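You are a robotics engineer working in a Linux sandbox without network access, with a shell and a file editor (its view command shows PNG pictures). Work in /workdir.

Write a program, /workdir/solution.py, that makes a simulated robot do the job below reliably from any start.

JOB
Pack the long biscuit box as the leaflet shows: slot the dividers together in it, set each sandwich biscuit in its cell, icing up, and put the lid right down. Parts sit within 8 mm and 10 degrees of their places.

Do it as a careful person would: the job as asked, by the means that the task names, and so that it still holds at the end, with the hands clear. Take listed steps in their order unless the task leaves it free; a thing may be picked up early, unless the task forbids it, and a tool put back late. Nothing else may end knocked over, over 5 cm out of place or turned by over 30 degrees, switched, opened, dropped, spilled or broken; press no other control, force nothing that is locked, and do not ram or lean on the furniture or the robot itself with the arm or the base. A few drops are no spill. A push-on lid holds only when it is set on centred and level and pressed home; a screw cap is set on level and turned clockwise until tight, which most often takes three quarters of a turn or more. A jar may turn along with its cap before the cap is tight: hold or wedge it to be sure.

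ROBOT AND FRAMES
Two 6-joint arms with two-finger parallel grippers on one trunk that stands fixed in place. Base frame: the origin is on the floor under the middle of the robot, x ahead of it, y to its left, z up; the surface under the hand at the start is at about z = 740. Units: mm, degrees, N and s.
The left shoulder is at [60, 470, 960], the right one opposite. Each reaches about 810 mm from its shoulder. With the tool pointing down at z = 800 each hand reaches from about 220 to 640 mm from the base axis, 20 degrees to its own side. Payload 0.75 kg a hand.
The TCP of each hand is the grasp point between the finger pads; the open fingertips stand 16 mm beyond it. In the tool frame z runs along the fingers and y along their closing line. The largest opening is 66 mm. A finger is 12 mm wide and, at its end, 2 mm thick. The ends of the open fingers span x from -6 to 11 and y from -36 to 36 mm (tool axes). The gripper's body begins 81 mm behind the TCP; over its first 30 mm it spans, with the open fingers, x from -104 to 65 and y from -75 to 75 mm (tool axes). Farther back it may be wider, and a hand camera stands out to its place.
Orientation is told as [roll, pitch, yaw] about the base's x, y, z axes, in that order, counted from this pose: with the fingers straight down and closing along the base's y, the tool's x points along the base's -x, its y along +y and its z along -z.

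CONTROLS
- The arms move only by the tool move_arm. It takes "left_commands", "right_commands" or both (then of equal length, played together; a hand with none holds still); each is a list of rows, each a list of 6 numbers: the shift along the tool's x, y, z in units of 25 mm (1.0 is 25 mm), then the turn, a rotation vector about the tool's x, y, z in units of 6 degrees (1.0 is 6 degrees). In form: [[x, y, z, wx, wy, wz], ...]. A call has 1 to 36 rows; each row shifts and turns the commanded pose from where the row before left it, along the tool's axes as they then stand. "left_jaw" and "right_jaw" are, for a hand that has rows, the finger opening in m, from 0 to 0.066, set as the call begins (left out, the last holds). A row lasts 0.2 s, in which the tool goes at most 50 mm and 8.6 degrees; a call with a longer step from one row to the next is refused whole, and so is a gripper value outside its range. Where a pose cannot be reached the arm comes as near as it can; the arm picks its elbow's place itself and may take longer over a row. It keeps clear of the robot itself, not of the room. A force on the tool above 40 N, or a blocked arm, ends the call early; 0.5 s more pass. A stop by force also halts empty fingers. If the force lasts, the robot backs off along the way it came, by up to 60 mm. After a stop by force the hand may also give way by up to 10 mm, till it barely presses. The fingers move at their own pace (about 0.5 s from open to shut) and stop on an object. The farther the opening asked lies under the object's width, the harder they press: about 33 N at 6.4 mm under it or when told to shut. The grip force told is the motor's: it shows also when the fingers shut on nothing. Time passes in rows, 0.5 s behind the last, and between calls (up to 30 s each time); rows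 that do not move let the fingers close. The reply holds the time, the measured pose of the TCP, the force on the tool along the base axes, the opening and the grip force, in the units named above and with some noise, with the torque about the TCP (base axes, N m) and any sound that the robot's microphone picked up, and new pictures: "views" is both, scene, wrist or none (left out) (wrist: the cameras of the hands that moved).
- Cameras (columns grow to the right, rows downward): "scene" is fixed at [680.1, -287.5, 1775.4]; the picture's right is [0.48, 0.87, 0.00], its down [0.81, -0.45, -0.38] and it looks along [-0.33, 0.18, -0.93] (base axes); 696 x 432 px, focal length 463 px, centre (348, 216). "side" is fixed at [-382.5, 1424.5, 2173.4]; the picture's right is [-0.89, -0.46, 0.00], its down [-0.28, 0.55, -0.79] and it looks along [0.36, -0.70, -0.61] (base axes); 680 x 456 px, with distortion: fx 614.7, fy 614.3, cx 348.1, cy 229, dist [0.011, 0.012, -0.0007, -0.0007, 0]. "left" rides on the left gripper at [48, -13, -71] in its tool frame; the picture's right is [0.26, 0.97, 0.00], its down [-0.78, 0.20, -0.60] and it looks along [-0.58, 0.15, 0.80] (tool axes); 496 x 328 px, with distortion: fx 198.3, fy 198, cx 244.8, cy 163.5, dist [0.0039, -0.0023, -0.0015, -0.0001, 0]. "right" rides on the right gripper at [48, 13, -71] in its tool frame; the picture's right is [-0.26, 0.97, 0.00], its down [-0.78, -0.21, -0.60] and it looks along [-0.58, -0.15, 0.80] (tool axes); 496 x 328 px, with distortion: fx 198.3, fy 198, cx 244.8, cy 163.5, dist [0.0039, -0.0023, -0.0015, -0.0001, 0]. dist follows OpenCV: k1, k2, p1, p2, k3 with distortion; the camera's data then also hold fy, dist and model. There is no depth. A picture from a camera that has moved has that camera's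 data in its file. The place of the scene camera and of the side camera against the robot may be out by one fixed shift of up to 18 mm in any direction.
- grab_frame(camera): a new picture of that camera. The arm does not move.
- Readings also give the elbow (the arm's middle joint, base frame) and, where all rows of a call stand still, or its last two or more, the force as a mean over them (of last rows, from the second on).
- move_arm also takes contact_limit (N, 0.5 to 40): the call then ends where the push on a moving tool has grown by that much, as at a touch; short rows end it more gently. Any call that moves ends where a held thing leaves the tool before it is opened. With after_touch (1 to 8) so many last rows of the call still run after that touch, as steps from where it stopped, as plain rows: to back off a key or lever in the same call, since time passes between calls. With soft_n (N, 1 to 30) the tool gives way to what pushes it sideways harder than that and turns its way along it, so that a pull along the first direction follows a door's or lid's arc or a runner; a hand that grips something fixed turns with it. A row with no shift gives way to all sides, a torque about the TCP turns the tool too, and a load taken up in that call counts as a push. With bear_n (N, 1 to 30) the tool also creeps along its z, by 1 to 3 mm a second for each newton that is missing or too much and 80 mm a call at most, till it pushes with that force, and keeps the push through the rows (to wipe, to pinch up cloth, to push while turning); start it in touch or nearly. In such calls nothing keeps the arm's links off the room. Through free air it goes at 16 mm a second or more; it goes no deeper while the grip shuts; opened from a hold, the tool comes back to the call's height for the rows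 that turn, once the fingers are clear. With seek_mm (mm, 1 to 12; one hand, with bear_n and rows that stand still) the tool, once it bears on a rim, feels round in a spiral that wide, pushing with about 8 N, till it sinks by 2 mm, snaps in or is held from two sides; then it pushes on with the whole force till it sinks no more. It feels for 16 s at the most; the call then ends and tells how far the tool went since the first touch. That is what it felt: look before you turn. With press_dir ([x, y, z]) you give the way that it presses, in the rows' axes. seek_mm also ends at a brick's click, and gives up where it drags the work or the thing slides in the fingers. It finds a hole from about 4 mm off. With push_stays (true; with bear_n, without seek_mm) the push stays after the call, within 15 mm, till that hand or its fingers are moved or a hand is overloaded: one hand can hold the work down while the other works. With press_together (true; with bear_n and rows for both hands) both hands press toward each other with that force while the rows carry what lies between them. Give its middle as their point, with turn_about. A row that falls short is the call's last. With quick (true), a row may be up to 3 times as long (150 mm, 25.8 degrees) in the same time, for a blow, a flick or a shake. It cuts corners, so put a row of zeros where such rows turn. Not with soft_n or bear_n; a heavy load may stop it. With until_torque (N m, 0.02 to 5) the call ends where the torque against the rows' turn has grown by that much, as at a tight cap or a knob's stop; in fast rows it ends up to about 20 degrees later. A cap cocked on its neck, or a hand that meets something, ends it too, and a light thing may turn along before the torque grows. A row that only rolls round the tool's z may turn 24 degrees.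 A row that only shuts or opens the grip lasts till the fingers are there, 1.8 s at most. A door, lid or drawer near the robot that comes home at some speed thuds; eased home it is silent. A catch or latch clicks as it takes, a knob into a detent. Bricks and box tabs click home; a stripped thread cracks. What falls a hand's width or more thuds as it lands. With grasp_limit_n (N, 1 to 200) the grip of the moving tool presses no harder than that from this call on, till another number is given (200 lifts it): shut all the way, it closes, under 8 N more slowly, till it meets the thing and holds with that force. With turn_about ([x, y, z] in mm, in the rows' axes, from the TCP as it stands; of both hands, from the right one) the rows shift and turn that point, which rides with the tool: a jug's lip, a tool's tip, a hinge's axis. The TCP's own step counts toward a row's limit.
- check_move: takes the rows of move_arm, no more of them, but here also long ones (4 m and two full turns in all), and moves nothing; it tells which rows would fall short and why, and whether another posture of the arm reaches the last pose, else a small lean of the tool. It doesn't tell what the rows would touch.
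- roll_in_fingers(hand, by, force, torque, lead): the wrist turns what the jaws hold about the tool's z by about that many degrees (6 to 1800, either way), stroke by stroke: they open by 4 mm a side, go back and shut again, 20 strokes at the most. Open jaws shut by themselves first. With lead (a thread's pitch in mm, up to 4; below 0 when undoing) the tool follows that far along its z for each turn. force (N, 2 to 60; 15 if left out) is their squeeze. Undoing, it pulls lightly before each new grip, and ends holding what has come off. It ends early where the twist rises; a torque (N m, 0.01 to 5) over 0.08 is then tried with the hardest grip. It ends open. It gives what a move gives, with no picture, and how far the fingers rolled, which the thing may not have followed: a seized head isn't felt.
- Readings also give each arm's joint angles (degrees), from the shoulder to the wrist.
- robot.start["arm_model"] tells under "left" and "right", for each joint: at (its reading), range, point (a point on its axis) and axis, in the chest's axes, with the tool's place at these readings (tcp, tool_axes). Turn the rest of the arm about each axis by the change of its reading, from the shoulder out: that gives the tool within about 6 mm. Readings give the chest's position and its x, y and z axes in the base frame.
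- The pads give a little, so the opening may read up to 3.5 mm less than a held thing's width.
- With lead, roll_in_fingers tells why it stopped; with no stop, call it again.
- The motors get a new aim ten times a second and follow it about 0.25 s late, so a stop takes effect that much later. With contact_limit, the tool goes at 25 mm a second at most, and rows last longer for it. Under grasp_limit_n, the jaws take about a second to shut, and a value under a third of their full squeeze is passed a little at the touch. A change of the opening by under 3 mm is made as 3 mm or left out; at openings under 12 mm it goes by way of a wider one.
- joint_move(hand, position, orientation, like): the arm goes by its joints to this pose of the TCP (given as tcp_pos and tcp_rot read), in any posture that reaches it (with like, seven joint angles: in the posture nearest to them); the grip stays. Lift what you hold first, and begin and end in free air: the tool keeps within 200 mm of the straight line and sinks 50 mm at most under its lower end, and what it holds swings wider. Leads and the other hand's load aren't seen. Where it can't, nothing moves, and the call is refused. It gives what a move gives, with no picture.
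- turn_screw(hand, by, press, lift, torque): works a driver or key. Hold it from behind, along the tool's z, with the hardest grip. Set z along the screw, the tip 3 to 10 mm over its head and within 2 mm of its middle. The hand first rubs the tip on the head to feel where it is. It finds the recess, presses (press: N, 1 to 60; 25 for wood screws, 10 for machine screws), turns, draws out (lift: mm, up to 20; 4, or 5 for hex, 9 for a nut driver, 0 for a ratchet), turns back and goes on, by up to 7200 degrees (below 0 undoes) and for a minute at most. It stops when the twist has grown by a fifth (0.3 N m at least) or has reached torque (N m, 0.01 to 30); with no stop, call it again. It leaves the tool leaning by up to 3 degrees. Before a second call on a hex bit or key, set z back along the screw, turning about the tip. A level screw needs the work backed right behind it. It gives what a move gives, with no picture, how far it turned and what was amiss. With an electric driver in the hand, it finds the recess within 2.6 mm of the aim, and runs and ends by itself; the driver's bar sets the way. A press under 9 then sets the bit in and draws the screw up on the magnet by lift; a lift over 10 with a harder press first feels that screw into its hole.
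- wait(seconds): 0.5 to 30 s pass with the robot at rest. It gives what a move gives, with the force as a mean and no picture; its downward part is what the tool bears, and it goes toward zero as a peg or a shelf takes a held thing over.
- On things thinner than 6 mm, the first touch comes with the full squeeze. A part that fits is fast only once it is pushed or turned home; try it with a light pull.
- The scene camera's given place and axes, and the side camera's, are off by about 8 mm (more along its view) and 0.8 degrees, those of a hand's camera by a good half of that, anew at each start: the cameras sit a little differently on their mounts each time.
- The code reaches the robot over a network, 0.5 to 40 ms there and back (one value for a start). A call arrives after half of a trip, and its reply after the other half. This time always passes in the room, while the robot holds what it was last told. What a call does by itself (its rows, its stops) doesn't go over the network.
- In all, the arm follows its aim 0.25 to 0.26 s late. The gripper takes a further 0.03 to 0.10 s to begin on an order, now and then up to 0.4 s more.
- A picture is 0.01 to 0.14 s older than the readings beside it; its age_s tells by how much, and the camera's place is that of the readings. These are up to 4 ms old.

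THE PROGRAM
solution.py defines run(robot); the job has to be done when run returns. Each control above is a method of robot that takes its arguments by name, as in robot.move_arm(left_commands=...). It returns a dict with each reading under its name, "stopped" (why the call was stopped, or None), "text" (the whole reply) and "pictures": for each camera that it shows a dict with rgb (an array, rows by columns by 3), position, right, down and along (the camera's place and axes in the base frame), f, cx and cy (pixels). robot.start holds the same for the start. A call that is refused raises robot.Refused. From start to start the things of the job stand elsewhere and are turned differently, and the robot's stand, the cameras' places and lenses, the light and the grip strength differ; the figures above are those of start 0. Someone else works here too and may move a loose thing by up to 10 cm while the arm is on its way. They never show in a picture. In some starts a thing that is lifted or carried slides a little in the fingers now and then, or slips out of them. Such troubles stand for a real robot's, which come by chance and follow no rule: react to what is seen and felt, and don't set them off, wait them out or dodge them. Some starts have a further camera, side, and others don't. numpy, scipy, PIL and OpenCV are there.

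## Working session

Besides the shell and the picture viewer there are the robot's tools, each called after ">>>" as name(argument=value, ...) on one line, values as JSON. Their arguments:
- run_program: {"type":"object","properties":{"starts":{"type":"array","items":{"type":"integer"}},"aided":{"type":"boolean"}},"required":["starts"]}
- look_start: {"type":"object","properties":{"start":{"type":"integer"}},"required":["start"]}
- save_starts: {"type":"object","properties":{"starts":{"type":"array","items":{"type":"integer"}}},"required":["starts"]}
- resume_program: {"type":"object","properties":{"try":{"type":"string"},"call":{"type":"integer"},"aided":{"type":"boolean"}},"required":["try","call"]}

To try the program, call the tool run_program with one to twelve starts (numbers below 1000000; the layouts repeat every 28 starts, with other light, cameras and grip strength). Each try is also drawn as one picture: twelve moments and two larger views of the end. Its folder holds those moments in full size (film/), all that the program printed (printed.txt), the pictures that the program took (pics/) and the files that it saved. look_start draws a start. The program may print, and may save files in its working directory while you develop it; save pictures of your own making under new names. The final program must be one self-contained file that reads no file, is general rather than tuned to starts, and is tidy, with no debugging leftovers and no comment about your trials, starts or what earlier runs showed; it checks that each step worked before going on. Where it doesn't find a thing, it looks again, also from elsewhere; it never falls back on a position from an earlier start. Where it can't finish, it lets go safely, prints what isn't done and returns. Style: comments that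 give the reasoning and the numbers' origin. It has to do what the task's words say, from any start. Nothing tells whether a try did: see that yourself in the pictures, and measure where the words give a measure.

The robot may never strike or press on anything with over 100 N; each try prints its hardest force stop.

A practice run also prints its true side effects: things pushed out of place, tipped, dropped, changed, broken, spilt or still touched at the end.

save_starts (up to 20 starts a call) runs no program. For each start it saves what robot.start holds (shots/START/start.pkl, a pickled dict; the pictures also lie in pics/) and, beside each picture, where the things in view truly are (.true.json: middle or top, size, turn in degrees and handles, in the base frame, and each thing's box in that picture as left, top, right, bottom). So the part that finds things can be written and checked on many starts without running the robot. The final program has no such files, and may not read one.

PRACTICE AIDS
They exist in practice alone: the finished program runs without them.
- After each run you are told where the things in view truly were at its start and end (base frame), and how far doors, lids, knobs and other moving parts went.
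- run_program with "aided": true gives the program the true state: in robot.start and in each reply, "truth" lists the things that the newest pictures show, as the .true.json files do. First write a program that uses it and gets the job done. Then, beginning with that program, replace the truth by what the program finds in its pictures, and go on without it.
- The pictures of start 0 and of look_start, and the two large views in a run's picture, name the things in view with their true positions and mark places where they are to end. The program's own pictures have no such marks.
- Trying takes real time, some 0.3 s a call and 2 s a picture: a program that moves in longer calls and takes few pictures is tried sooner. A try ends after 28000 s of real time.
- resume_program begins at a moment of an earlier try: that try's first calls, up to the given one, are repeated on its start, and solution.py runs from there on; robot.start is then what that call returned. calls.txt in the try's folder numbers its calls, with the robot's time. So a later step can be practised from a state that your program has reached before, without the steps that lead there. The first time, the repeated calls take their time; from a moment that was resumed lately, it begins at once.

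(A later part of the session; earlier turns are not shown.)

```bash
cd /workdir; mkdir -p tools v; cat > tools/sum.py <<'E'
import json,pickle,glob
for s in range(28):
    T={}
    for c in ['scene','left','right','side']:
        try: t=json.load(open(f'shots/{s}/pics/000_{c}.true.json'))
        except: continue
        for th in t['things']: T[(th['name'],tuple(th['centre']))]=th
    st=pickle.load(open(f'shots/{s}/start.pkl','rb'))
    print('==',s, st['pictures']['scene']['position'],st['pictures']['scene']['f'],st['pictures']['scene']['rgb'].shape, st['pictures']['left']['rgb'].shape, st['pictures']['left']['f'],list(st['pictures']), st['chest position'], st['arm_model']['left']['point'][1])
    for k,th in sorted(T.items()):
        if 'biscuit' in k[0] and 'box' not in k[0]: continue
        print('  ',th['name'],th['centre'],th['size'],th['yaw'])
    B=[th for k,th in sorted(T.items()) if 'sandwich' in k[0]]
    print('   ',[(b['name'][0],int(b['centre'][0]),int(b['centre'][1]),int(b['yaw'])) for b in B], B[0]['size'],B[0]['foot_top_z'])
E
python3 tools/sum.py
python3 - <<'E'
import cv2,numpy as np
for k in range(0,28,6):
    ims=[cv2.resize(cv2.imread(f'shots/{s}/pics/000_scene.png'),(696,432)) for s in range(k,min(k+6,28))]
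    while len(ims)<6: ims.append(ims[0]*0)
    cv2.imwrite(f'v/sc{k}.png',np.vstack([np.hstack(ims[i:i+2]) for i in (0,2,4)]))
E
```

```text
== 0 [ 680.1 -287.5 1775.4] 462.8 (432, 696, 3) (328, 496, 3) 198.3 ['scene', 'right', 'left', 'side'] [0.0, 0.1, 959.9] [60.0, 470.0, 0.0]
   long biscuit box [369.0, -132.0, 757.0] [263.0, 107.0, 35.0] -98.0
   long divider [331.0, -439.0, 759.0] [256.0, 100.0, 26.0] -90.0
   short divider [460.0, -364.0, 759.0] [100.0, 2.0, 26.0] 0.0
   short divider [461.0, -514.0, 759.0] [100.0, 2.0, 26.0] 0.0
   short divider [461.0, -464.0, 759.0] [100.0, 2.0, 26.0] 0.0
   short divider [461.0, -414.0, 759.0] [100.0, 2.0, 26.0] 0.0
    [('f', 308, 176, -93), ('f', 311, 242, -93), ('f', 374, 172, -93), ('f', 436, 103, -93), ('h', 304, 110, -93), ('h', 370, 106, -93), ('h', 377, 238, -93), ('h', 443, 234, -93), ('r', 502, 99, -93), ('r', 505, 165, -93)] [39.0, 36.0, 21.0] [744.0, 765.0]
== 1 [ 158.6 -261.8 1743. ] 451.3 (432, 696, 3) (328, 496, 3) 198.3 ['scene', 'right', 'left', 'side'] [-0.1, 0.2, 959.9] [60.0, 470.0, 0.0]
   long biscuit box [410.0, -16.0, 757.0] [263.0, 107.0, 35.0] -71.0
   long divider [389.0, -333.0, 759.0] [256.0, 100.0, 26.0] -101.0
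   short divider [502.0, -431.0, 759.0] [100.0, 2.0, 26.0] -11.0
   short divider [512.0, -382.0, 759.0] [100.0, 2.0, 26.0] -11.0
   short divider [521.0, -333.0, 759.0] [100.0, 2.0, 26.0] -11.0
   short divider [531.0, -284.0, 759.0] [100.0, 2.0, 26.0] -11.0
    [('f', 394, 295, -90), ('f', 395, 361, -90), ('f', 460, 295, -90), ('f', 526, 228, -90), ('h', 394, 229, -90), ('h', 460, 229, -90), ('h', 461, 361, -90), ('h', 527, 361, -90), ('r', 592, 228, -90), ('r', 592, 294, -90)] [39.0, 36.0, 21.0] [744.0, 765.0]
== 2 [ 212.9   20.6 1816.8] 452.9 (432, 696, 3) (328, 496, 3) 198.3 ['scene', 'right', 'left', 'side'] [-0.0, 0.2, 960.1] [60.0, 470.0, 0.0]
   long biscuit box [365.0, -78.0, 757.0] [263.0, 107.0, 35.0] -106.0
   long divider [337.0, -412.0, 759.0] [256.0, 100.0, 26.0] -78.0
   short divider [449.0, -312.0, 759.0] [100.0, 2.0, 26.0] 12.0
   short divider [459.0, -361.0, 759.0] [100.0, 2.0, 26.0] 12.0
   short divider [469.0, -410.0, 759.0] [100.0, 2.0, 26.0] 12.0
   short divider [479.0, -459.0, 759.0] [100.0, 2.0, 26.0] 12.0
    [('f', 319, 231, -91), ('f', 320, 297, -91), ('f', 385, 230, -91), ('f', 449, 162, -91), ('h', 317, 165, -91), ('h', 383, 164, -91), ('h', 386, 296, -91), ('h', 452, 294, -91), ('r', 515, 161, -91), ('r', 517, 227, -91)] [39.0, 36.0, 21.0] [744.0, 765.0]
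== 3 [  63.2 -210.  1762.6] 590.6 (432, 696, 3) (328, 496, 3) 198.3 ['scene', 'right', 'left', 'side'] [0.1, 0.1, 960.0] [60.0, 470.0, 0.0]
   long biscuit box [392.0, -104.0, 757.0] [263.0, 107.0, 35.0] -89.0
   long divider [340.0, -449.0, 759.0] [256.0, 100.0, 26.0] -76.0
   short divider [448.0, -345.0, 759.0] [100.0, 2.0, 26.0] 14.0
   short divider [460.0, -394.0, 759.0] [100.0, 2.0, 26.0] 14.0
   short divider [472.0, -443.0, 759.0] [100.0, 2.0, 26.0] 14.0
   short divider [484.0, -491.0, 759.0] [100.0, 2.0, 26.0] 14.0
    [('f', 312, 232, -86), ('f', 317, 166, -86), ('f', 383, 171, -86), ('f', 454, 110, -86), ('h', 322, 101, -86), ('h', 378, 237, -86), ('h', 388, 105, -86), ('h', 444, 242, -86), ('r', 515, 181, -86), ('r', 519, 115, -86)] [39.0, 36.0, 21.0] [744.0, 765.0]
== 4 [ 253.5   98.1 1768.4] 442.9 (432, 696, 3) (328, 496, 3) 198.3 ['scene', 'right', 'left', 'side'] [-0.0, 0.1, 960.1] [60.0, 470.0, 0.0]
   long biscuit box [445.0, -66.0, 757.0] [263.0, 107.0, 35.0] -96.0
   long divider [424.0, -367.0, 759.0] [256.0, 100.0, 26.0] -90.0
   short divider [553.0, -443.0, 759.0] [100.0, 2.0, 26.0] 0.0
   short divider [553.0, -393.0, 759.0] [100.0, 2.0, 26.0] 0.0
   short divider [554.0, -343.0, 759.0] [100.0, 2.0, 26.0] 0.0
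   short divider [554.0, -293.0, 759.0] [100.0, 2.0, 26.0] 0.0
    [('f', 396, 223, -94), ('f', 400, 288, -94), ('f', 461, 218, -94), ('f', 523, 148, -94), ('h', 391, 157, -94), ('h', 457, 153, -94), ('h', 466, 284, -94), ('h', 531, 280, -94), ('r', 589, 144, -94), ('r', 593, 210, -94)] [39.0, 36.0, 21.0] [744.0, 765.0]
== 5 [ 325.9   20.6 2022.1] 549.7 (432, 696, 3) (328, 496, 3) 198.3 ['scene', 'right', 'left', 'side'] [-0.1, -0.2, 959.9] [60.0, 470.0, 0.0]
   long biscuit box [469.0, -163.0, 757.0] [263.0, 107.0, 35.0] -92.0
   long divider [420.0, -496.0, 759.0] [256.0, 100.0, 26.0] 111.0
   short divider [583.0, -382.0, 759.0] [100.0, 2.0, 26.0] 4.0
   short divider [586.0, -432.0, 759.0] [100.0, 2.0, 26.0] 4.0
   short divider [590.0, -482.0, 759.0] [100.0, 2.0, 26.0] 4.0
   short divider [593.0, -532.0, 759.0] [100.0, 2.0, 26.0] 4.0
    [('f', 438, 184, -86), ('f', 443, 118, -86), ('f', 509, 123, -86), ('f', 580, 62, -86), ('h', 448, 52, -86), ('h', 504, 189, -86), ('h', 514, 57, -86), ('h', 570, 194, -86), ('r', 641, 133, -86), ('r', 646, 67, -86)] [39.0, 36.0, 21.0] [744.0, 765.0]
== 6 [ -98.7  -41.6 2071. ] 593.5 (432, 696, 3) (328, 496, 3) 198.3 ['scene', 'right', 'left', 'side'] [0.0, 0.1, 959.9] [60.0, 470.0, 0.0]
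   long biscuit box [365.0, -124.0, 757.0] [263.0, 107.0, 35.0] -101.0
   long divider [337.0, -433.0, 759.0] [256.0, 100.0, 26.0] -91.0
   short divider [466.0, -510.0, 759.0] [100.0, 2.0, 26.0] -1.0
   short divider [467.0, -460.0, 759.0] [100.0, 2.0, 26.0] -1.0
   short divider [467.0, -410.0, 759.0] [100.0, 2.0, 26.0] -1.0
   short divider [468.0, -360.0, 759.0] [100.0, 2.0, 26.0] -1.0
    [('f', 309, 222, -104), ('f', 325, 286, -104), ('f', 373, 206, -104), ('f', 421, 127, -104), ('h', 293, 158, -104), ('h', 357, 142, -104), ('h', 389, 271, -104), ('h', 453, 255, -104), ('r', 485, 111, -104), ('r', 501, 175, -104)] [39.0, 36.0, 21.0] [744.0, 765.0]
== 7 [ 404.1 -331.5 1819.2] 365.6 (432, 696, 3) (328, 496, 3) 198.3 ['scene', 'right', 'left', 'side'] [-0.0, 0.0, 960.1] [60.0, 470.0, 0.0]
   long biscuit box [379.0, -155.0, 757.0] [263.0, 107.0, 35.0] -82.0
   long divider [379.0, -524.0, 759.0] [256.0, 100.0, 26.0] -65.0
   short divider [466.0, -401.0, 759.0] [100.0, 2.0, 26.0] 25.0
   short divider [487.0, -447.0, 759.0] [100.0, 2.0, 26.0] 25.0
   short divider [507.0, -492.0, 759.0] [100.0, 2.0, 26.0] 25.0
   short divider [528.0, -538.0, 759.0] [100.0, 2.0, 26.0] 25.0
    [('f', 335, 140, -96), ('f', 342, 206, -96), ('f', 401, 133, -96), ('f', 459, 60, -96), ('h', 328, 75, -96), ('h', 393, 67, -96), ('h', 408, 199, -96), ('h', 473, 192, -96), ('r', 525, 53, -96), ('r', 532, 119, -96)] [39.0, 36.0, 21.0] [744.0, 765.0]
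== 8 [ -82.2 -221.8 2060.7] 593.5 (432, 696, 3) (328, 496, 3) 198.3 ['scene', 'right', 'left', 'side'] [-0.1, 0.1, 959.9] [60.0, 470.0, 0.0]
   long biscuit box [372.0, -60.0, 757.0] [263.0, 107.0, 35.0] -85.0
   long divider [315.0, -402.0, 759.0] [256.0, 100.0, 26.0] 93.0
   short divider [495.0, -292.0, 759.0] [100.0, 2.0, 26.0] 7.0
   short divider [501.0, -342.0, 759.0] [100.0, 2.0, 26.0] 7.0
   short divider [507.0, -392.0, 759.0] [100.0, 2.0, 26.0] 7.0
   short divider [512.0, -441.0, 759.0] [100.0, 2.0, 26.0] 7.0
    [('f', 313, 287, -76), ('f', 330, 223, -76), ('f', 394, 240, -76), ('f', 474, 192, -76), ('h', 346, 159, -76), ('h', 377, 304, -76), ('h', 410, 176, -76), ('h', 441, 320, -76), ('r', 522, 273, -76), ('r', 538, 209, -76)] [39.0, 36.0, 21.0] [744.0, 765.0]
== 9 [ 278.8 -219.1 1773.9] 529.6 (432, 696, 3) (328, 496, 3) 198.3 ['scene', 'right', 'left', 'side'] [0.0, 0.1, 959.9] [60.0, 470.0, 0.0]
   long biscuit box [473.0, -119.0, 757.0] [263.0, 107.0, 35.0] -99.0
   long divider [443.0, -420.0, 759.0] [256.0, 100.0, 26.0] -104.0
   short divider [538.0, -549.0, 759.0] [100.0, 2.0, 26.0] -24.0
   short divider [558.0, -503.0, 759.0] [100.0, 2.0, 26.0] -24.0
   short divider [578.0, -457.0, 759.0] [100.0, 2.0, 26.0] -24.0
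   short divider [598.0, -411.0, 759.0] [100.0, 2.0, 26.0] -24.0
    [('f', 438, 235, -82), ('f', 447, 170, -82), ('f', 513, 179, -82), ('f', 587, 122, -82), ('h', 456, 105, -82), ('h', 504, 244, -82), ('h', 522, 114, -82), ('h', 569, 253, -82), ('r', 644, 197, -82), ('r', 652, 131, -82)] [39.0, 36.0, 21.0] [744.0, 765.0]
== 10 [ 200.4 -248.2 1808.3] 472.2 (432, 696, 3) (328, 496, 3) 198.3 ['scene', 'right', 'left', 'side'] [0.0, -0.0, 959.9] [60.0, 470.0, 0.0]
   long biscuit box [375.0, -110.0, 757.0] [263.0, 107.0, 35.0] -105.0
   long divider [368.0, -447.0, 759.0] [256.0, 100.0, 26.0] -84.0
   short divider [489.0, -359.0, 759.0] [100.0, 2.0, 26.0] 6.0
   short divider [494.0, -408.0, 759.0] [100.0, 2.0, 26.0] 6.0
   short divider [500.0, -458.0, 759.0] [100.0, 2.0, 26.0] 6.0
   short divider [505.0, -508.0, 759.0] [100.0, 2.0, 26.0] 6.0
    [('f', 309, 250, -89), ('f', 310, 184, -89), ('f', 376, 185, -89), ('f', 443, 121, -89), ('h', 311, 118, -89), ('h', 375, 252, -89), ('h', 377, 120, -89), ('h', 441, 253, -89), ('r', 508, 188, -89), ('r', 509, 122, -89)] [39.0, 36.0, 21.0] [744.0, 765.0]
== 11 [ 249.4 -274.2 1761.3] 469.7 (432, 696, 3) (328, 496, 3) 198.3 ['scene', 'right', 'left', 'side'] [-0.0, 0.1, 960.0] [60.0, 470.0, 0.0]
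   long biscuit box [492.0, -148.0, 757.0] [263.0, 107.0, 35.0] -87.0
   long divider [432.0, -457.0, 759.0] [256.0, 100.0, 26.0] -102.0
   short divider [544.0, -557.0, 759.0] [100.0, 2.0, 26.0] -12.0
   short divider [554.0, -508.0, 759.0] [100.0, 2.0, 26.0] -12.0
   short divider [564.0, -459.0, 759.0] [100.0, 2.0, 26.0] -12.0
   short divider [575.0, -411.0, 759.0] [100.0, 2.0, 26.0] -12.0
    [('f', 436, 161, -101), ('f', 449, 226, -101), ('f', 501, 148, -101), ('f', 552, 70, -101), ('h', 423, 96, -101), ('h', 488, 83, -101), ('h', 514, 213, -101), ('h', 578, 200, -101), ('r', 617, 57, -101), ('r', 630, 122, -101)] [39.0, 36.0, 21.0] [744.0, 765.0]
== 12 [ 281.  -290.8 2158.7] 560.7 (432, 696, 3) (328, 496, 3) 198.3 ['scene', 'right', 'left', 'side'] [-0.1, 0.0, 960.0] [60.0, 470.0, 0.0]
   long biscuit box [381.0, -140.0, 757.0] [263.0, 107.0, 35.0] -85.0
   long divider [355.0, -490.0, 759.0] [256.0, 100.0, 26.0] -75.0
   short divider [462.0, -385.0, 759.0] [100.0, 2.0, 26.0] 15.0
   short divider [475.0, -433.0, 759.0] [100.0, 2.0, 26.0] 15.0
   short divider [487.0, -481.0, 759.0] [100.0, 2.0, 26.0] 15.0
   short divider [500.0, -530.0, 759.0] [100.0, 2.0, 26.0] 15.0
    [('f', 329, 151, -96), ('f', 337, 217, -96), ('f', 395, 144, -96), ('f', 453, 71, -96), ('h', 322, 85, -96), ('h', 388, 78, -96), ('h', 402, 209, -96), ('h', 468, 202, -96), ('r', 519, 63, -96), ('r', 526, 129, -96)] [39.0, 36.0, 21.0] [744.0, 765.0]
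== 13 [  52.1 -300.8 1759.6] 593.5 (432, 696, 3) (328, 496, 3) 198.3 ['scene', 'right', 'left', 'side'] [-0.0, -0.2, 960.0] [60.0, 470.0, 0.0]
   long biscuit box [371.0, -177.0, 757.0] [263.0, 107.0, 35.0] -80.0
   long divider [368.0, -480.0, 759.0] [256.0, 100.0, 26.0] -98.0
   short divider [487.0, -572.0, 759.0] [100.0, 2.0, 26.0] -8.0
   short divider [493.0, -522.0, 759.0] [100.0, 2.0, 26.0] -8.0
   short divider [500.0, -473.0, 759.0] [100.0, 2.0, 26.0] -8.0
   short divider [507.0, -423.0, 759.0] [100.0, 2.0, 26.0] -8.0
    [('f', 323, 178, -78), ('f', 337, 113, -78), ('f', 401, 127, -78), ('f', 480, 76, -78), ('h', 351, 49, -78), ('h', 387, 192, -78), ('h', 415, 63, -78), ('h', 452, 206, -78), ('r', 530, 155, -78), ('r', 544, 90, -78)] [39.0, 36.0, 21.0] [744.0, 765.0]
== 14 [ 249.8  221.2 1820. ] 365.9 (432, 696, 3) (328, 496, 3) 198.3 ['scene', 'right', 'left', 'side'] [0.0, -0.1, 960.1] [60.0, 470.0, 0.0]
   long biscuit box [374.0, 8.0, 757.0] [263.0, 107.0, 35.0] -84.0
   long divider [343.0, -357.0, 759.0] [256.0, 100.0, 26.0] -83.0
   short divider [463.0, -267.0, 759.0] [100.0, 2.0, 26.0] 7.0
   short divider [469.0, -317.0, 759.0] [100.0, 2.0, 26.0] 7.0
   short divider [475.0, -367.0, 759.0] [100.0, 2.0, 26.0] 7.0
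   short divider [481.0, -416.0, 759.0] [100.0, 2.0, 26.0] 7.0
    [('f', 312, 283, -93), ('f', 315, 349, -93), ('f', 378, 279, -93), ('f', 440, 210, -93), ('h', 309, 217, -93), ('h', 375, 214, -93), ('h', 381, 345, -93), ('h', 447, 342, -93), ('r', 506, 207, -93), ('r', 510, 273, -93)] [39.0, 36.0, 21.0] [744.0, 765.0]
== 15 [ 207.4 -217.3 1802.5] 555.6 (432, 696, 3) (328, 496, 3) 198.3 ['scene', 'right', 'left', 'side'] [0.1, -0.1, 959.9] [60.0, 470.0, 0.0]
   long biscuit box [359.0, -172.0, 757.0] [263.0, 107.0, 35.0] -83.0
   long divider [346.0, -476.0, 759.0] [256.0, 100.0, 26.0] -87.0
   short divider [472.0, -394.0, 759.0] [100.0, 2.0, 26.0] 3.0
   short divider [475.0, -444.0, 759.0] [100.0, 2.0, 26.0] 3.0
   short divider [478.0, -494.0, 759.0] [100.0, 2.0, 26.0] 3.0
   short divider [480.0, -544.0, 759.0] [100.0, 2.0, 26.0] 3.0
    [('f', 305, 140, -95), ('f', 311, 206, -95), ('f', 371, 135, -95), ('f', 431, 63, -95), ('h', 300, 75, -95), ('h', 366, 69, -95), ('h', 377, 201, -95), ('h', 442, 195, -95), ('r', 497, 58, -95), ('r', 503, 124, -95)] [39.0, 36.0, 21.0] [744.0, 765.0]
== 16 [ 759.6 -376.7 1766.1] 446.0 (432, 696, 3) (328, 496, 3) 198.3 ['scene', 'right', 'left', 'side'] [-0.1, 0.2, 960.1] [60.0, 470.0, 0.0]
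   long biscuit box [429.0, -136.0, 757.0] [263.0, 107.0, 35.0] -94.0
   long divider [416.0, -474.0, 759.0] [256.0, 100.0, 26.0] -83.0
   short divider [535.0, -383.0, 759.0] [100.0, 2.0, 26.0] 7.0
   short divider [542.0, -433.0, 759.0] [100.0, 2.0, 26.0] 7.0
   short divider [548.0, -482.0, 759.0] [100.0, 2.0, 26.0] 7.0
   short divider [555.0, -532.0, 759.0] [100.0, 2.0, 26.0] 7.0
    [('f', 383, 197, -79), ('f', 395, 132, -79), ('f', 460, 145, -79), ('f', 537, 92, -79), ('h', 407, 68, -79), ('h', 447, 209, -79), ('h', 472, 80, -79), ('h', 512, 222, -79), ('r', 589, 169, -79), ('r', 602, 104, -79)] [39.0, 36.0, 21.0] [744.0, 765.0]
== 17 [ 270.5 -296.4 1763.8] 377.8 (432, 696, 3) (328, 496, 3) 198.3 ['scene', 'right', 'left', 'side'] [0.0, 0.1, 959.8] [60.0, 470.0, 0.0]
   long biscuit box [430.0, 6.0, 757.0] [263.0, 107.0, 35.0] -93.0
   long divider [359.0, -345.0, 759.0] [256.0, 100.0, 26.0] -105.0
   short divider [500.0, -397.0, 759.0] [100.0, 2.0, 26.0] -8.0
   short divider [506.0, -347.0, 759.0] [100.0, 2.0, 26.0] -8.0
   short divider [513.0, -298.0, 759.0] [100.0, 2.0, 26.0] -8.0
   short divider [520.0, -248.0, 759.0] [100.0, 2.0, 26.0] -8.0
    [('f', 382, 297, -97), ('f', 389, 362, -97), ('f', 447, 289, -97), ('f', 505, 216, -97), ('h', 374, 231, -97), ('h', 440, 224, -97), ('h', 455, 355, -97), ('h', 520, 347, -97), ('r', 571, 208, -97), ('r', 578, 274, -97)] [39.0, 36.0, 21.0] [744.0, 765.0]
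== 18 [  58.1 -432.4 2077.7] 593.5 (432, 696, 3) (328, 496, 3) 198.3 ['scene', 'right', 'left', 'side'] [0.0, -0.0, 959.9] [60.0, 470.0, 0.0]
   long biscuit box [438.0, -24.0, 757.0] [263.0, 107.0, 35.0] -91.0
   long divider [365.0, -400.0, 759.0] [256.0, 100.0, 26.0] -107.0
   short divider [524.0, -466.0, 759.0] [100.0, 2.0, 26.0] -6.0
   short divider [530.0, -417.0, 759.0] [100.0, 2.0, 26.0] -6.0
   short divider [535.0, -367.0, 759.0] [100.0, 2.0, 26.0] -6.0
   short divider [541.0, -317.0, 759.0] [100.0, 2.0, 26.0] -6.0
    [('f', 378, 250, -92), ('f', 380, 315, -92), ('f', 444, 247, -92), ('f', 507, 178, -92), ('h', 375, 184, -92), ('h', 441, 181, -92), ('h', 446, 313, -92), ('h', 512, 310, -92), ('r', 573, 176, -92), ('r', 576, 242, -92)] [39.0, 36.0, 21.0] [744.0, 765.0]
== 19 [  83.6 -302.8 1778.6] 538.3 (432, 696, 3) (328, 496, 3) 198.3 ['scene', 'right', 'left', 'side'] [0.1, -0.0, 960.1] [60.0, 470.0, 0.0]
   long biscuit box [332.0, -125.0, 757.0] [263.0, 107.0, 35.0] -90.0
   long divider [260.0, -418.0, 759.0] [256.0, 100.0, 26.0] 62.0
   short divider [390.0, -535.0, 759.0] [100.0, 2.0, 26.0] -13.0
   short divider [402.0, -486.0, 759.0] [100.0, 2.0, 26.0] -13.0
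   short divider [413.0, -438.0, 759.0] [100.0, 2.0, 26.0] -13.0
   short divider [425.0, -389.0, 759.0] [100.0, 2.0, 26.0] -13.0
    [('f', 271, 227, -85), ('f', 277, 161, -85), ('f', 342, 167, -85), ('f', 414, 108, -85), ('h', 283, 96, -85), ('h', 336, 233, -85), ('h', 348, 102, -85), ('h', 402, 239, -85), ('r', 474, 179, -85), ('r', 480, 114, -85)] [39.0, 36.0, 21.0] [744.0, 765.0]
== 20 [ 578.8   87.6 1795.6] 489.9 (432, 696, 3) (328, 496, 3) 198.3 ['scene', 'right', 'left', 'side'] [0.1, 0.0, 960.0] [60.0, 470.0, 0.0]
   long biscuit box [391.0, -104.0, 757.0] [263.0, 107.0, 35.0] -82.0
   long divider [357.0, -459.0, 759.0] [256.0, 100.0, 26.0] -70.0
   short divider [454.0, -344.0, 759.0] [100.0, 2.0, 26.0] 20.0
   short divider [471.0, -391.0, 759.0] [100.0, 2.0, 26.0] 20.0
   short divider [488.0, -438.0, 759.0] [100.0, 2.0, 26.0] 20.0
   short divider [505.0, -485.0, 759.0] [100.0, 2.0, 26.0] 20.0
    [('f', 325, 175, -93), ('f', 329, 241, -93), ('f', 391, 172, -93), ('f', 454, 103, -93), ('h', 322, 109, -93), ('h', 388, 106, -93), ('h', 395, 238, -93), ('h', 460, 235, -93), ('r', 520, 100, -93), ('r', 523, 166, -93)] [39.0, 36.0, 21.0] [744.0, 765.0]
== 21 [ 262.8 -335.  1783.8] 411.5 (432, 696, 3) (328, 496, 3) 198.3 ['scene', 'right', 'left', 'side'] [-0.1, 0.1, 960.2] [60.0, 470.0, 0.0]
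   long biscuit box [440.0, -85.0, 757.0] [263.0, 107.0, 35.0] -89.0
   long divider [418.0, -381.0, 759.0] [256.0, 100.0, 26.0] -91.0
   short divider [546.0, -459.0, 759.0] [100.0, 2.0, 26.0] -1.0
   short divider [548.0, -409.0, 759.0] [100.0, 2.0, 26.0] -1.0
   short divider [549.0, -359.0, 759.0] [100.0, 2.0, 26.0] -1.0
   short divider [550.0, -309.0, 759.0] [100.0, 2.0, 26.0] -1.0
    [('f', 359, 285, -81), ('f', 369, 220, -81), ('f', 435, 230, -81), ('f', 510, 174, -81), ('h', 379, 155, -81), ('h', 425, 295, -81), ('h', 445, 165, -81), ('h', 490, 305, -81), ('r', 565, 250, -81), ('r', 575, 184, -81)] [39.0, 36.0, 21.0] [744.0, 765.0]
== 22 [ 198.   -48.6 1791.7] 551.2 (432, 696, 3) (328, 496, 3) 198.3 ['scene', 'right', 'left', 'side'] [0.1, 0.1, 960.1] [60.0, 470.0, 0.0]
   long biscuit box [360.0, -50.0, 757.0] [263.0, 107.0, 35.0] -92.0
   long divider [368.0, -363.0, 759.0] [256.0, 100.0, 26.0] -88.0
   short divider [495.0, -283.0, 759.0] [100.0, 2.0, 26.0] 2.0
   short divider [497.0, -333.0, 759.0] [100.0, 2.0, 26.0] 2.0
   short divider [499.0, -383.0, 759.0] [100.0, 2.0, 26.0] 2.0
   short divider [501.0, -433.0, 759.0] [100.0, 2.0, 26.0] 2.0
    [('f', 333, 248, -91), ('f', 335, 314, -91), ('f', 399, 247, -91), ('f', 464, 179, -91), ('h', 332, 182, -91), ('h', 398, 181, -91), ('h', 401, 313, -91), ('h', 467, 311, -91), ('r', 530, 178, -91), ('r', 531, 244, -91)] [39.0, 36.0, 21.0] [744.0, 765.0]
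== 23 [ 528.  -157.3 1852.5] 544.7 (432, 696, 3) (328, 496, 3) 198.3 ['scene', 'right', 'left', 'side'] [-0.1, 0.0, 959.9] [60.0, 470.0, 0.0]
   long biscuit box [426.0, -170.0, 757.0] [263.0, 107.0, 35.0] -100.0
   long divider [373.0, -557.0, 759.0] [256.0, 100.0, 26.0] -97.0
   short divider [528.0, -404.0, 759.0] [100.0, 2.0, 26.0] 7.0
   short divider [534.0, -453.0, 759.0] [100.0, 2.0, 26.0] 7.0
   short divider [540.0, -503.0, 759.0] [100.0, 2.0, 26.0] 7.0
   short divider [545.0, -553.0, 759.0] [100.0, 2.0, 26.0] 7.0
    [('f', 366, 134, -94), ('f', 371, 200, -94), ('f', 432, 129, -94), ('f', 493, 58, -94), ('h', 361, 68, -94), ('h', 427, 63, -94), ('h', 437, 195, -94), ('h', 503, 190, -94), ('r', 559, 54, -94), ('r', 564, 119, -94)] [39.0, 36.0, 21.0] [744.0, 765.0]
== 24 [ 210.6 -206.8 1765.9] 478.2 (432, 696, 3) (328, 496, 3) 198.3 ['scene', 'right', 'left', 'side'] [-0.1, 0.0, 960.2] [60.0, 470.0, 0.0]
   long biscuit box [428.0, -60.0, 757.0] [263.0, 107.0, 35.0] -79.0
   long divider [377.0, -368.0, 759.0] [256.0, 100.0, 26.0] -96.0
   short divider [498.0, -457.0, 759.0] [100.0, 2.0, 26.0] -6.0
   short divider [504.0, -407.0, 759.0] [100.0, 2.0, 26.0] -6.0
   short divider [509.0, -358.0, 759.0] [100.0, 2.0, 26.0] -6.0
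   short divider [515.0, -308.0, 759.0] [100.0, 2.0, 26.0] -6.0
    [('f', 400, 290, -89), ('f', 401, 224, -89), ('f', 467, 224, -89), ('f', 534, 159, -89), ('h', 402, 158, -89), ('h', 466, 291, -89), ('h', 468, 159, -89), ('h', 532, 291, -89), ('r', 599, 226, -89), ('r', 600, 160, -89)] [39.0, 36.0, 21.0] [744.0, 765.0]
== 25 [ 191.6 -281.5 1789.2] 460.2 (432, 696, 3) (328, 496, 3) 198.3 ['scene', 'right', 'left', 'side'] [-0.0, 0.0, 959.9] [60.0, 470.0, 0.0]
   long biscuit box [357.0, -115.0, 757.0] [263.0, 107.0, 35.0] -94.0
   long divider [366.0, -447.0, 759.0] [256.0, 100.0, 26.0] 105.0
   short divider [504.0, -373.0, 759.0] [100.0, 2.0, 26.0] 2.0
   short divider [506.0, -423.0, 759.0] [100.0, 2.0, 26.0] 2.0
   short divider [508.0, -473.0, 759.0] [100.0, 2.0, 26.0] 2.0
   short divider [510.0, -523.0, 759.0] [100.0, 2.0, 26.0] 2.0
    [('f', 336, 197, -93), ('f', 340, 262, -93), ('f', 402, 193, -93), ('f', 465, 124, -93), ('h', 333, 131, -93), ('h', 399, 127, -93), ('h', 406, 259, -93), ('h', 472, 256, -93), ('r', 531, 121, -93), ('r', 534, 187, -93)] [39.0, 36.0, 21.0] [744.0, 765.0]
== 26 [  73.7 -454.7 2085.7] 593.5 (432, 696, 3) (328, 496, 3) 198.3 ['scene', 'right', 'left', 'side'] [-0.0, -0.0, 960.0] [60.0, 470.0, 0.0]
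   long biscuit box [411.0, -118.0, 757.0] [263.0, 107.0, 35.0] -109.0
   long divider [400.0, -470.0, 759.0] [256.0, 100.0, 26.0] 89.0
   short divider [537.0, -524.0, 759.0] [100.0, 2.0, 26.0] -4.0
   short divider [541.0, -474.0, 759.0] [100.0, 2.0, 26.0] -4.0
   short divider [544.0, -424.0, 759.0] [100.0, 2.0, 26.0] -4.0
   short divider [548.0, -374.0, 759.0] [100.0, 2.0, 26.0] -4.0
    [('f', 374, 227, -73), ('f', 393, 164, -73), ('f', 456, 183, -73), ('f', 539, 139, -73), ('h', 412, 101, -73), ('h', 437, 246, -73), ('h', 475, 120, -73), ('h', 501, 265, -73), ('r', 583, 221, -73), ('r', 602, 158, -73)] [39.0, 36.0, 21.0] [744.0, 765.0]
== 27 [ 134.7 -262.9 1735.4] 521.8 (432, 696, 3) (328, 496, 3) 198.3 ['scene', 'right', 'left', 'side'] [-0.2, 0.1, 959.9] [60.0, 470.0, 0.0]
   long biscuit box [361.0, -107.0, 757.0] [263.0, 107.0, 35.0] -93.0
   long divider [342.0, -412.0, 759.0] [256.0, 100.0, 26.0] -89.0
   short divider [470.0, -334.0, 759.0] [100.0, 2.0, 26.0] 1.0
   short divider [471.0, -384.0, 759.0] [100.0, 2.0, 26.0] 1.0
   short divider [472.0, -434.0, 759.0] [100.0, 2.0, 26.0] 1.0
   short divider [473.0, -484.0, 759.0] [100.0, 2.0, 26.0] 1.0
    [('f', 311, 231, -87), ('f', 315, 165, -87), ('f', 381, 168, -87), ('f', 451, 106, -87), ('h', 319, 99, -87), ('h', 377, 234, -87), ('h', 385, 103, -87), ('h', 443, 238, -87), ('r', 513, 176, -87), ('r', 517, 110, -87)] [39.0, 36.0, 21.0] [744.0, 765.0]
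```

View /workdir/v/sc0.png

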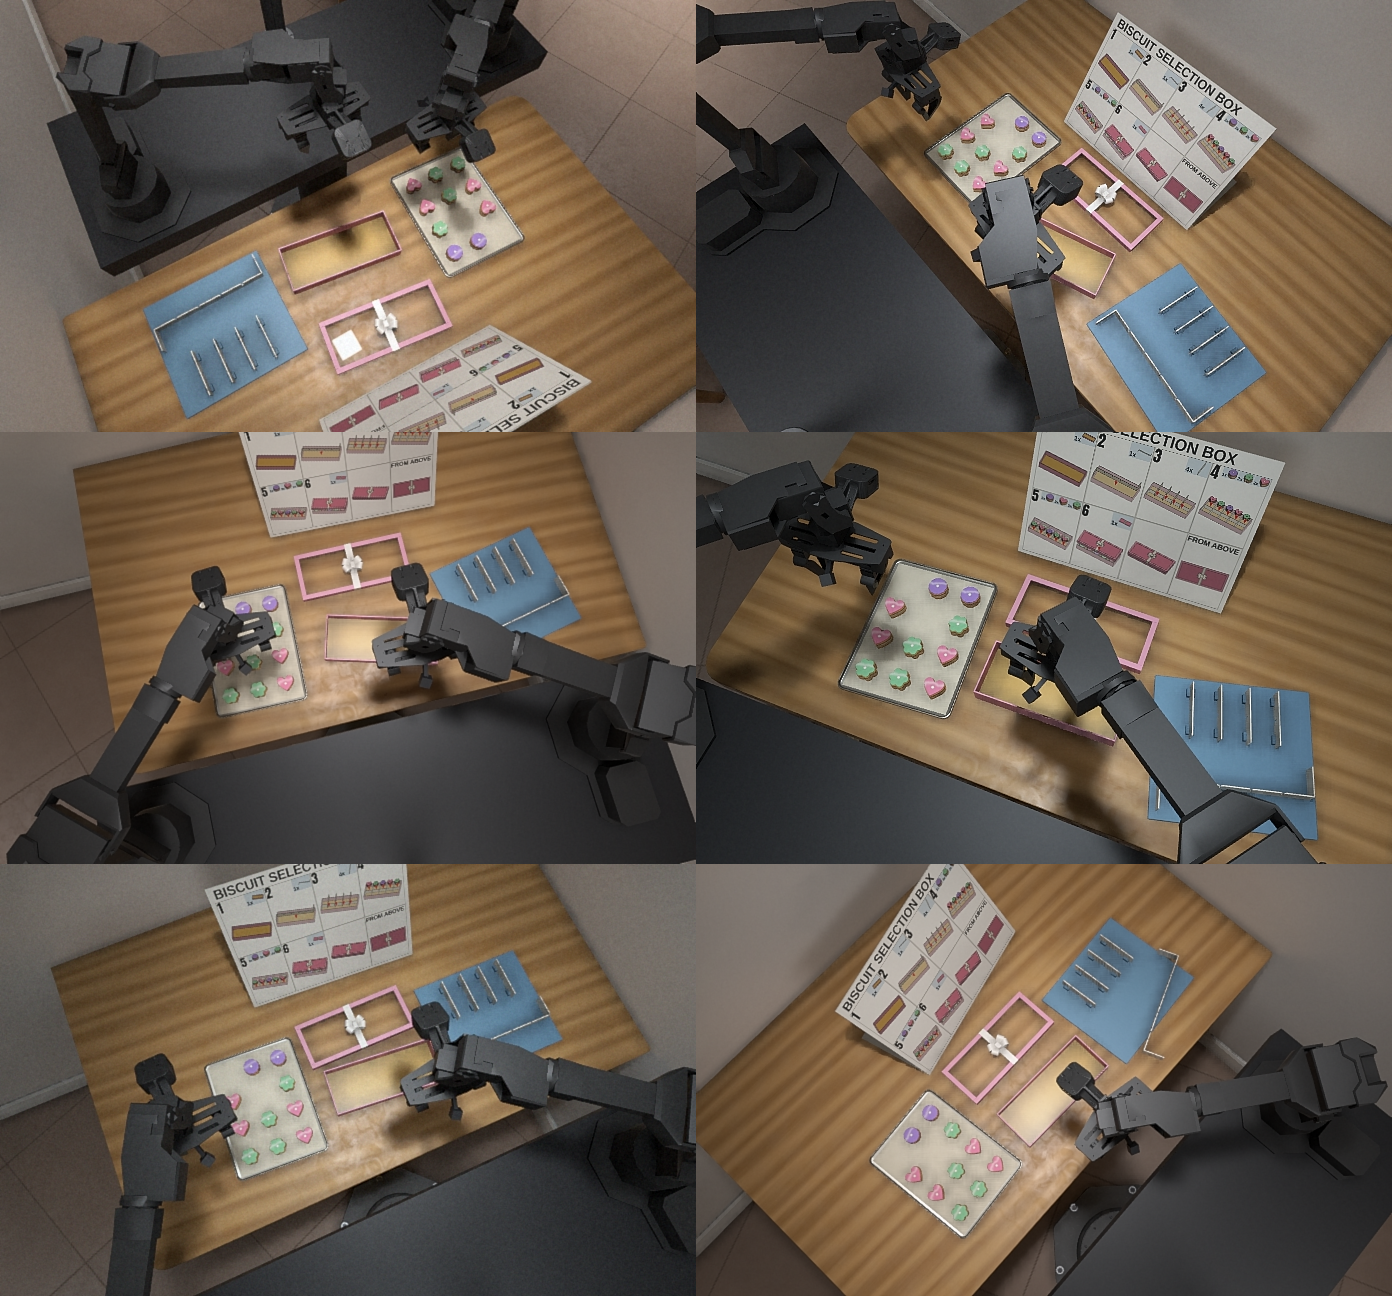

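View /workdir/v/sc6.png

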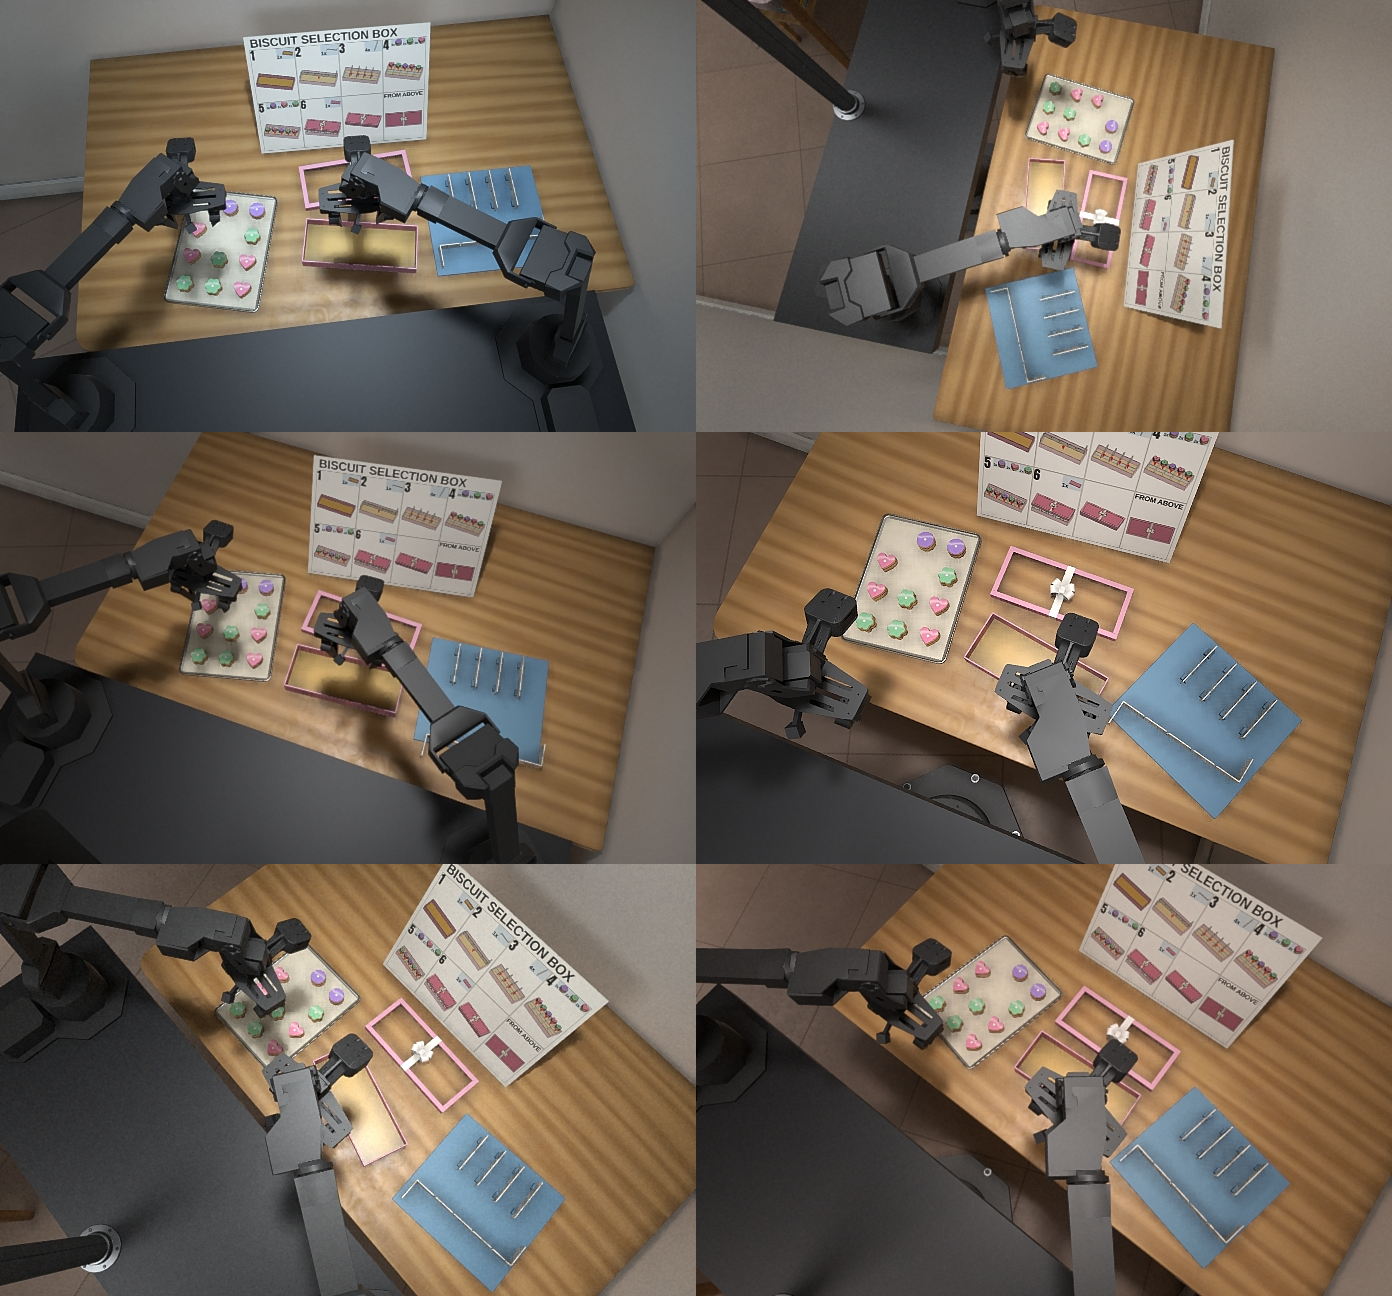

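View /workdir/v/sc18.png

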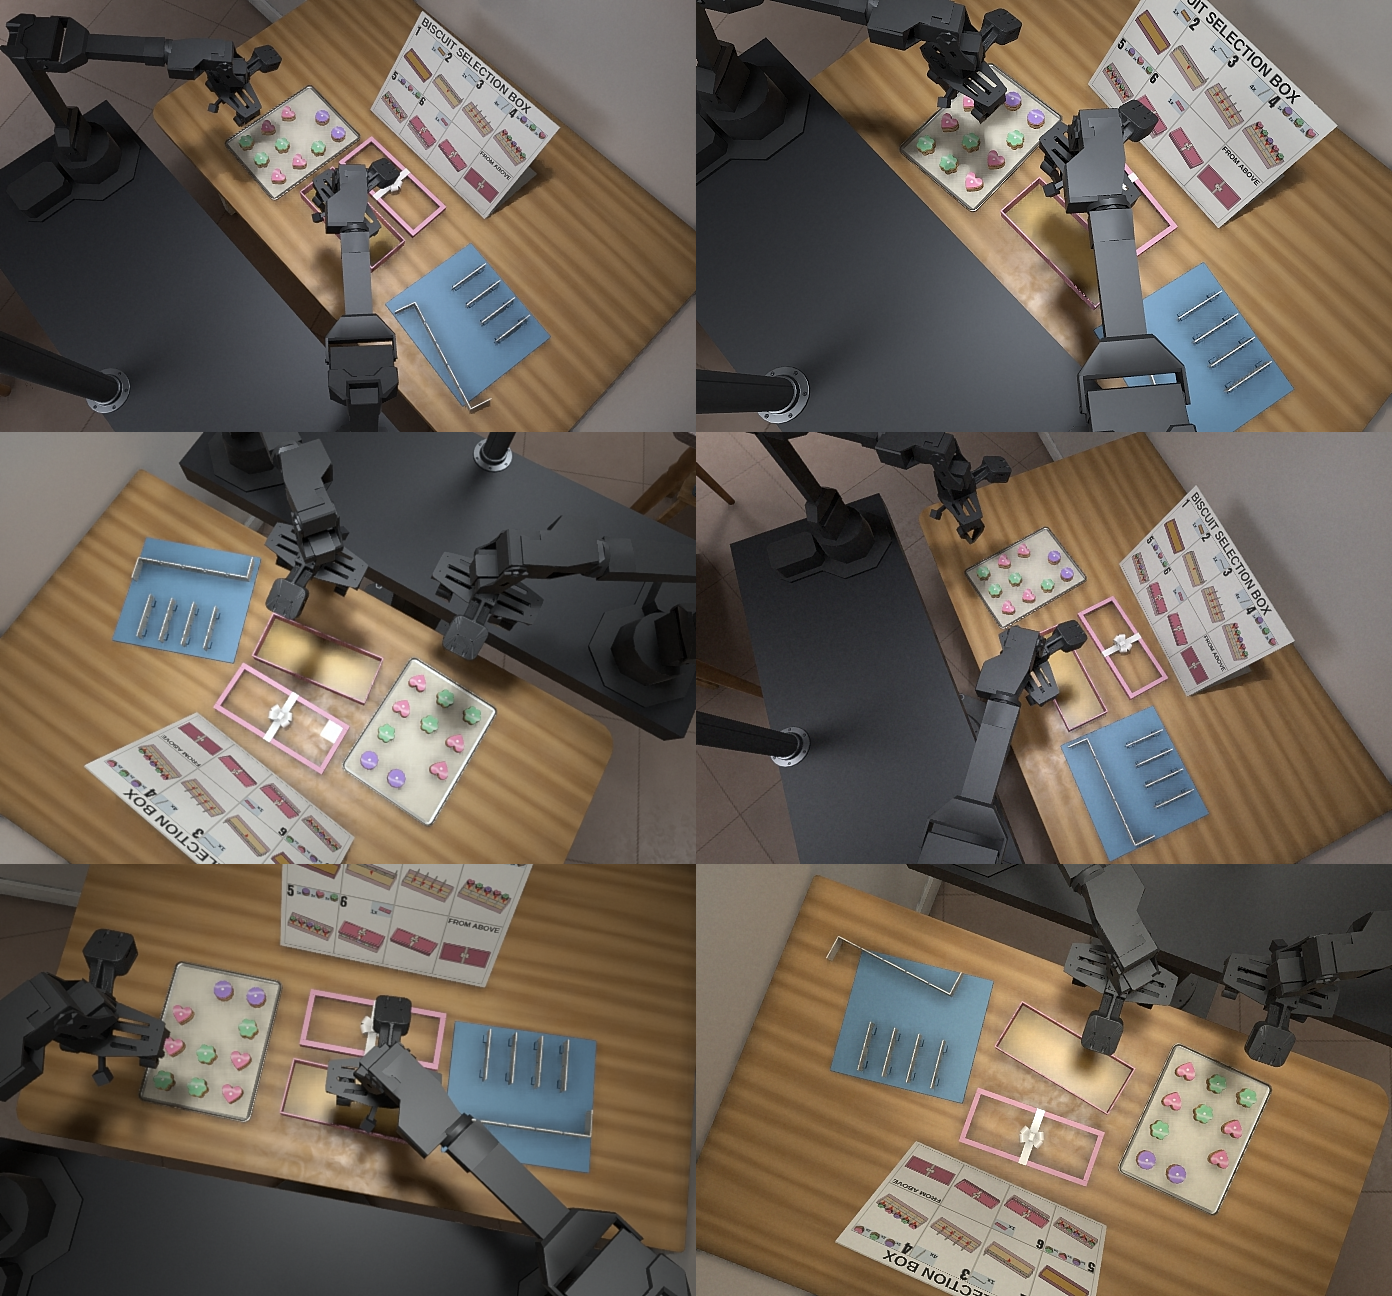

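```bash
cd /workdir; cat > tools/geo.py <<'E'
import numpy as np, cv2, json, pickle
def ray(p,u,v):
    x=(u-p['cx'])/p['f']; y=(v-p['cy'])/p.get('fy',p['f'])
    d=np.array(p['right'])*x+np.array(p['down'])*y+np.array(p['along'])
    return d/np.linalg.norm(d)
def onz(p,u,v,z):
    d=ray(p,u,v); o=np.array(p['position']); return o+d*(z-o[2])/d[2]
def tri(obs):
    A=np.zeros((3,3));b=np.zeros(3)
    for p,u,v in obs:
        d=ray(p,u,v);M=np.eye(3)-np.outer(d,d);A+=M;b+=M@np.array(p['position'])
    return np.linalg.solve(A,b)
def load(s): return pickle.load(open(f'/workdir/shots/{s}/start.pkl','rb'))
E
python3 - <<'E'
import sys; sys.path.insert(0,'tools')
from geo import *
s=load(0); p=s['pictures']
print(onz(p['scene'],321,420,740),onz(p['scene'],490,325,740))
print(tri([(p['scene'],591,380),(p['right'],367,318)]))
print(tri([(p['scene'],591,380),(p['side'],220,180)]))
print('lid',[onz(p['scene'],u,v,760).round() for u,v in [(319,324),(432,280),(452,322),(337,371)]])
s=load(6); p=s['pictures']
print(onz(p['scene'],263,153,740),onz(p['scene'],426,139,740))
E
```

```text
[ 676.83235003 -348.91762371  740.        ] [687.8285636   66.25500616 740.        ]
[835.7839307   53.64140771 988.95367257]
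[ 823.0564355    54.8063799  1015.87103579]
lid [array([ 506., -263.,  760.]), array([543.,   4., 760.]), array([642.,  -9., 760.]), array([ 610., -275.,  760.])]
[643.13808774  77.1550382  740.        ] [ 628.54234103 -339.86133055  740.        ]
```

```bash
cd /workdir; cat > tools/base.py <<'E'
import numpy as np, cv2, pickle
from scipy.spatial.transform import Rotation as Rot
R0=np.diag([-1.,1.,-1.])
def rpy(r,p,y): return Rot.from_euler('xyz',[r,p,y],degrees=True).as_matrix()@R0
def torpy(R): return Rot.from_matrix(R@R0.T).as_euler('xyz',degrees=True)
class Arm:
    def __init__(s,robot,side):
        s.robot=robot; s.side=side; s.r=robot.start
        s.p=np.array(s.r[side+'_tcp_pos'],float); s.R=rpy(*s.r[side+'_tcp_rot'])
    def rows(s,p,R,step=40,ang=7.5,n=None):
        p=np.array(p,float)
        rv=Rot.from_matrix(s.R.T@R).as_rotvec()
        if n is None: n=int(max(1,np.ceil(np.linalg.norm(p-s.p)/step),np.ceil(np.degrees(np.linalg.norm(rv))/ang)))
        out=[];Rc=s.R.copy();d=(p-s.p)/n;dR=Rot.from_rotvec(rv/n).as_matrix()
        for i in range(n):
            out.append(list(Rc.T@d/25)+list(np.degrees(rv/n)/6)); Rc=Rc@dR
        s.p=p;s.R=R
        return out
    def go(s,p,R=None,step=40,still=0,jaw=None,n=None,**kw):
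        rows=s.rows(p,s.R if R is None else R,step,n=n)+[[0]*6]*still
        a={s.side+'_commands':[[float(x) for x in r] for r in rows]}
        if jaw is not None: a[s.side+'_jaw']=jaw/1000
        s.r=s.robot.move_arm(**a,**kw)
        return s.r
    def pos(s): return np.array(s.r[s.side+'_tcp_pos'])
    def rot(s): return rpy(*s.r[s.side+'_tcp_rot'])
    def show(s,t=''):
        r=s.r;k=s.side
        print(t,k,'cmd',s.p.round(1),torpy(s.R).round(1),'got',r[k+'_tcp_pos'],r[k+'_tcp_rot'],'F',r[k+'_contact_force'],'open',r[k+'_opening'],r[k+'_grip_force'],r['stopped'])
E
cat > tools/e1.py <<'E'
def run(robot):
    L=Arm(robot,'left');R=Arm(robot,'right')
    L.go([300,400,1000],rpy(0,0,0));L.show()
    keep=[]
    n=np.array([-0.866,0,0.5]); up=np.array([0.5,0,0.866])
    for h in (170,60):
        for y in (-300,-200,-100,0):
            c=np.array([682,y,740])+up*h+n*165
            Rm=rpy(0,-42,9)
            p=c-Rm@np.array([48,13,-71])
            r=R.go(p,Rm,still=2,views='wrist');R.show();keep.append(r)
    print(r['text'])
    for p in ([480,-140,900],[560,-140,860],[400,-140,880],[380,-440,900],[340,-440,830],[480,-440,830]):
        r=R.go(p,rpy(0,0,0),still=2,views='both');R.show();keep.append(r)
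    for p in ([480,-440,810],[340,-440,810]):
        r=R.go(p,rpy(0,0,90),still=2,views='both');R.show();keep.append(r)
    r=L.go([420,170,850],rpy(0,0,0),still=2,views='wrist');L.show();keep.append(r)
    pickle.dump(keep,open('keep.pkl','wb'))
E
cat tools/base.py tools/e1.py > solution.py
```

```text
(no output)
```

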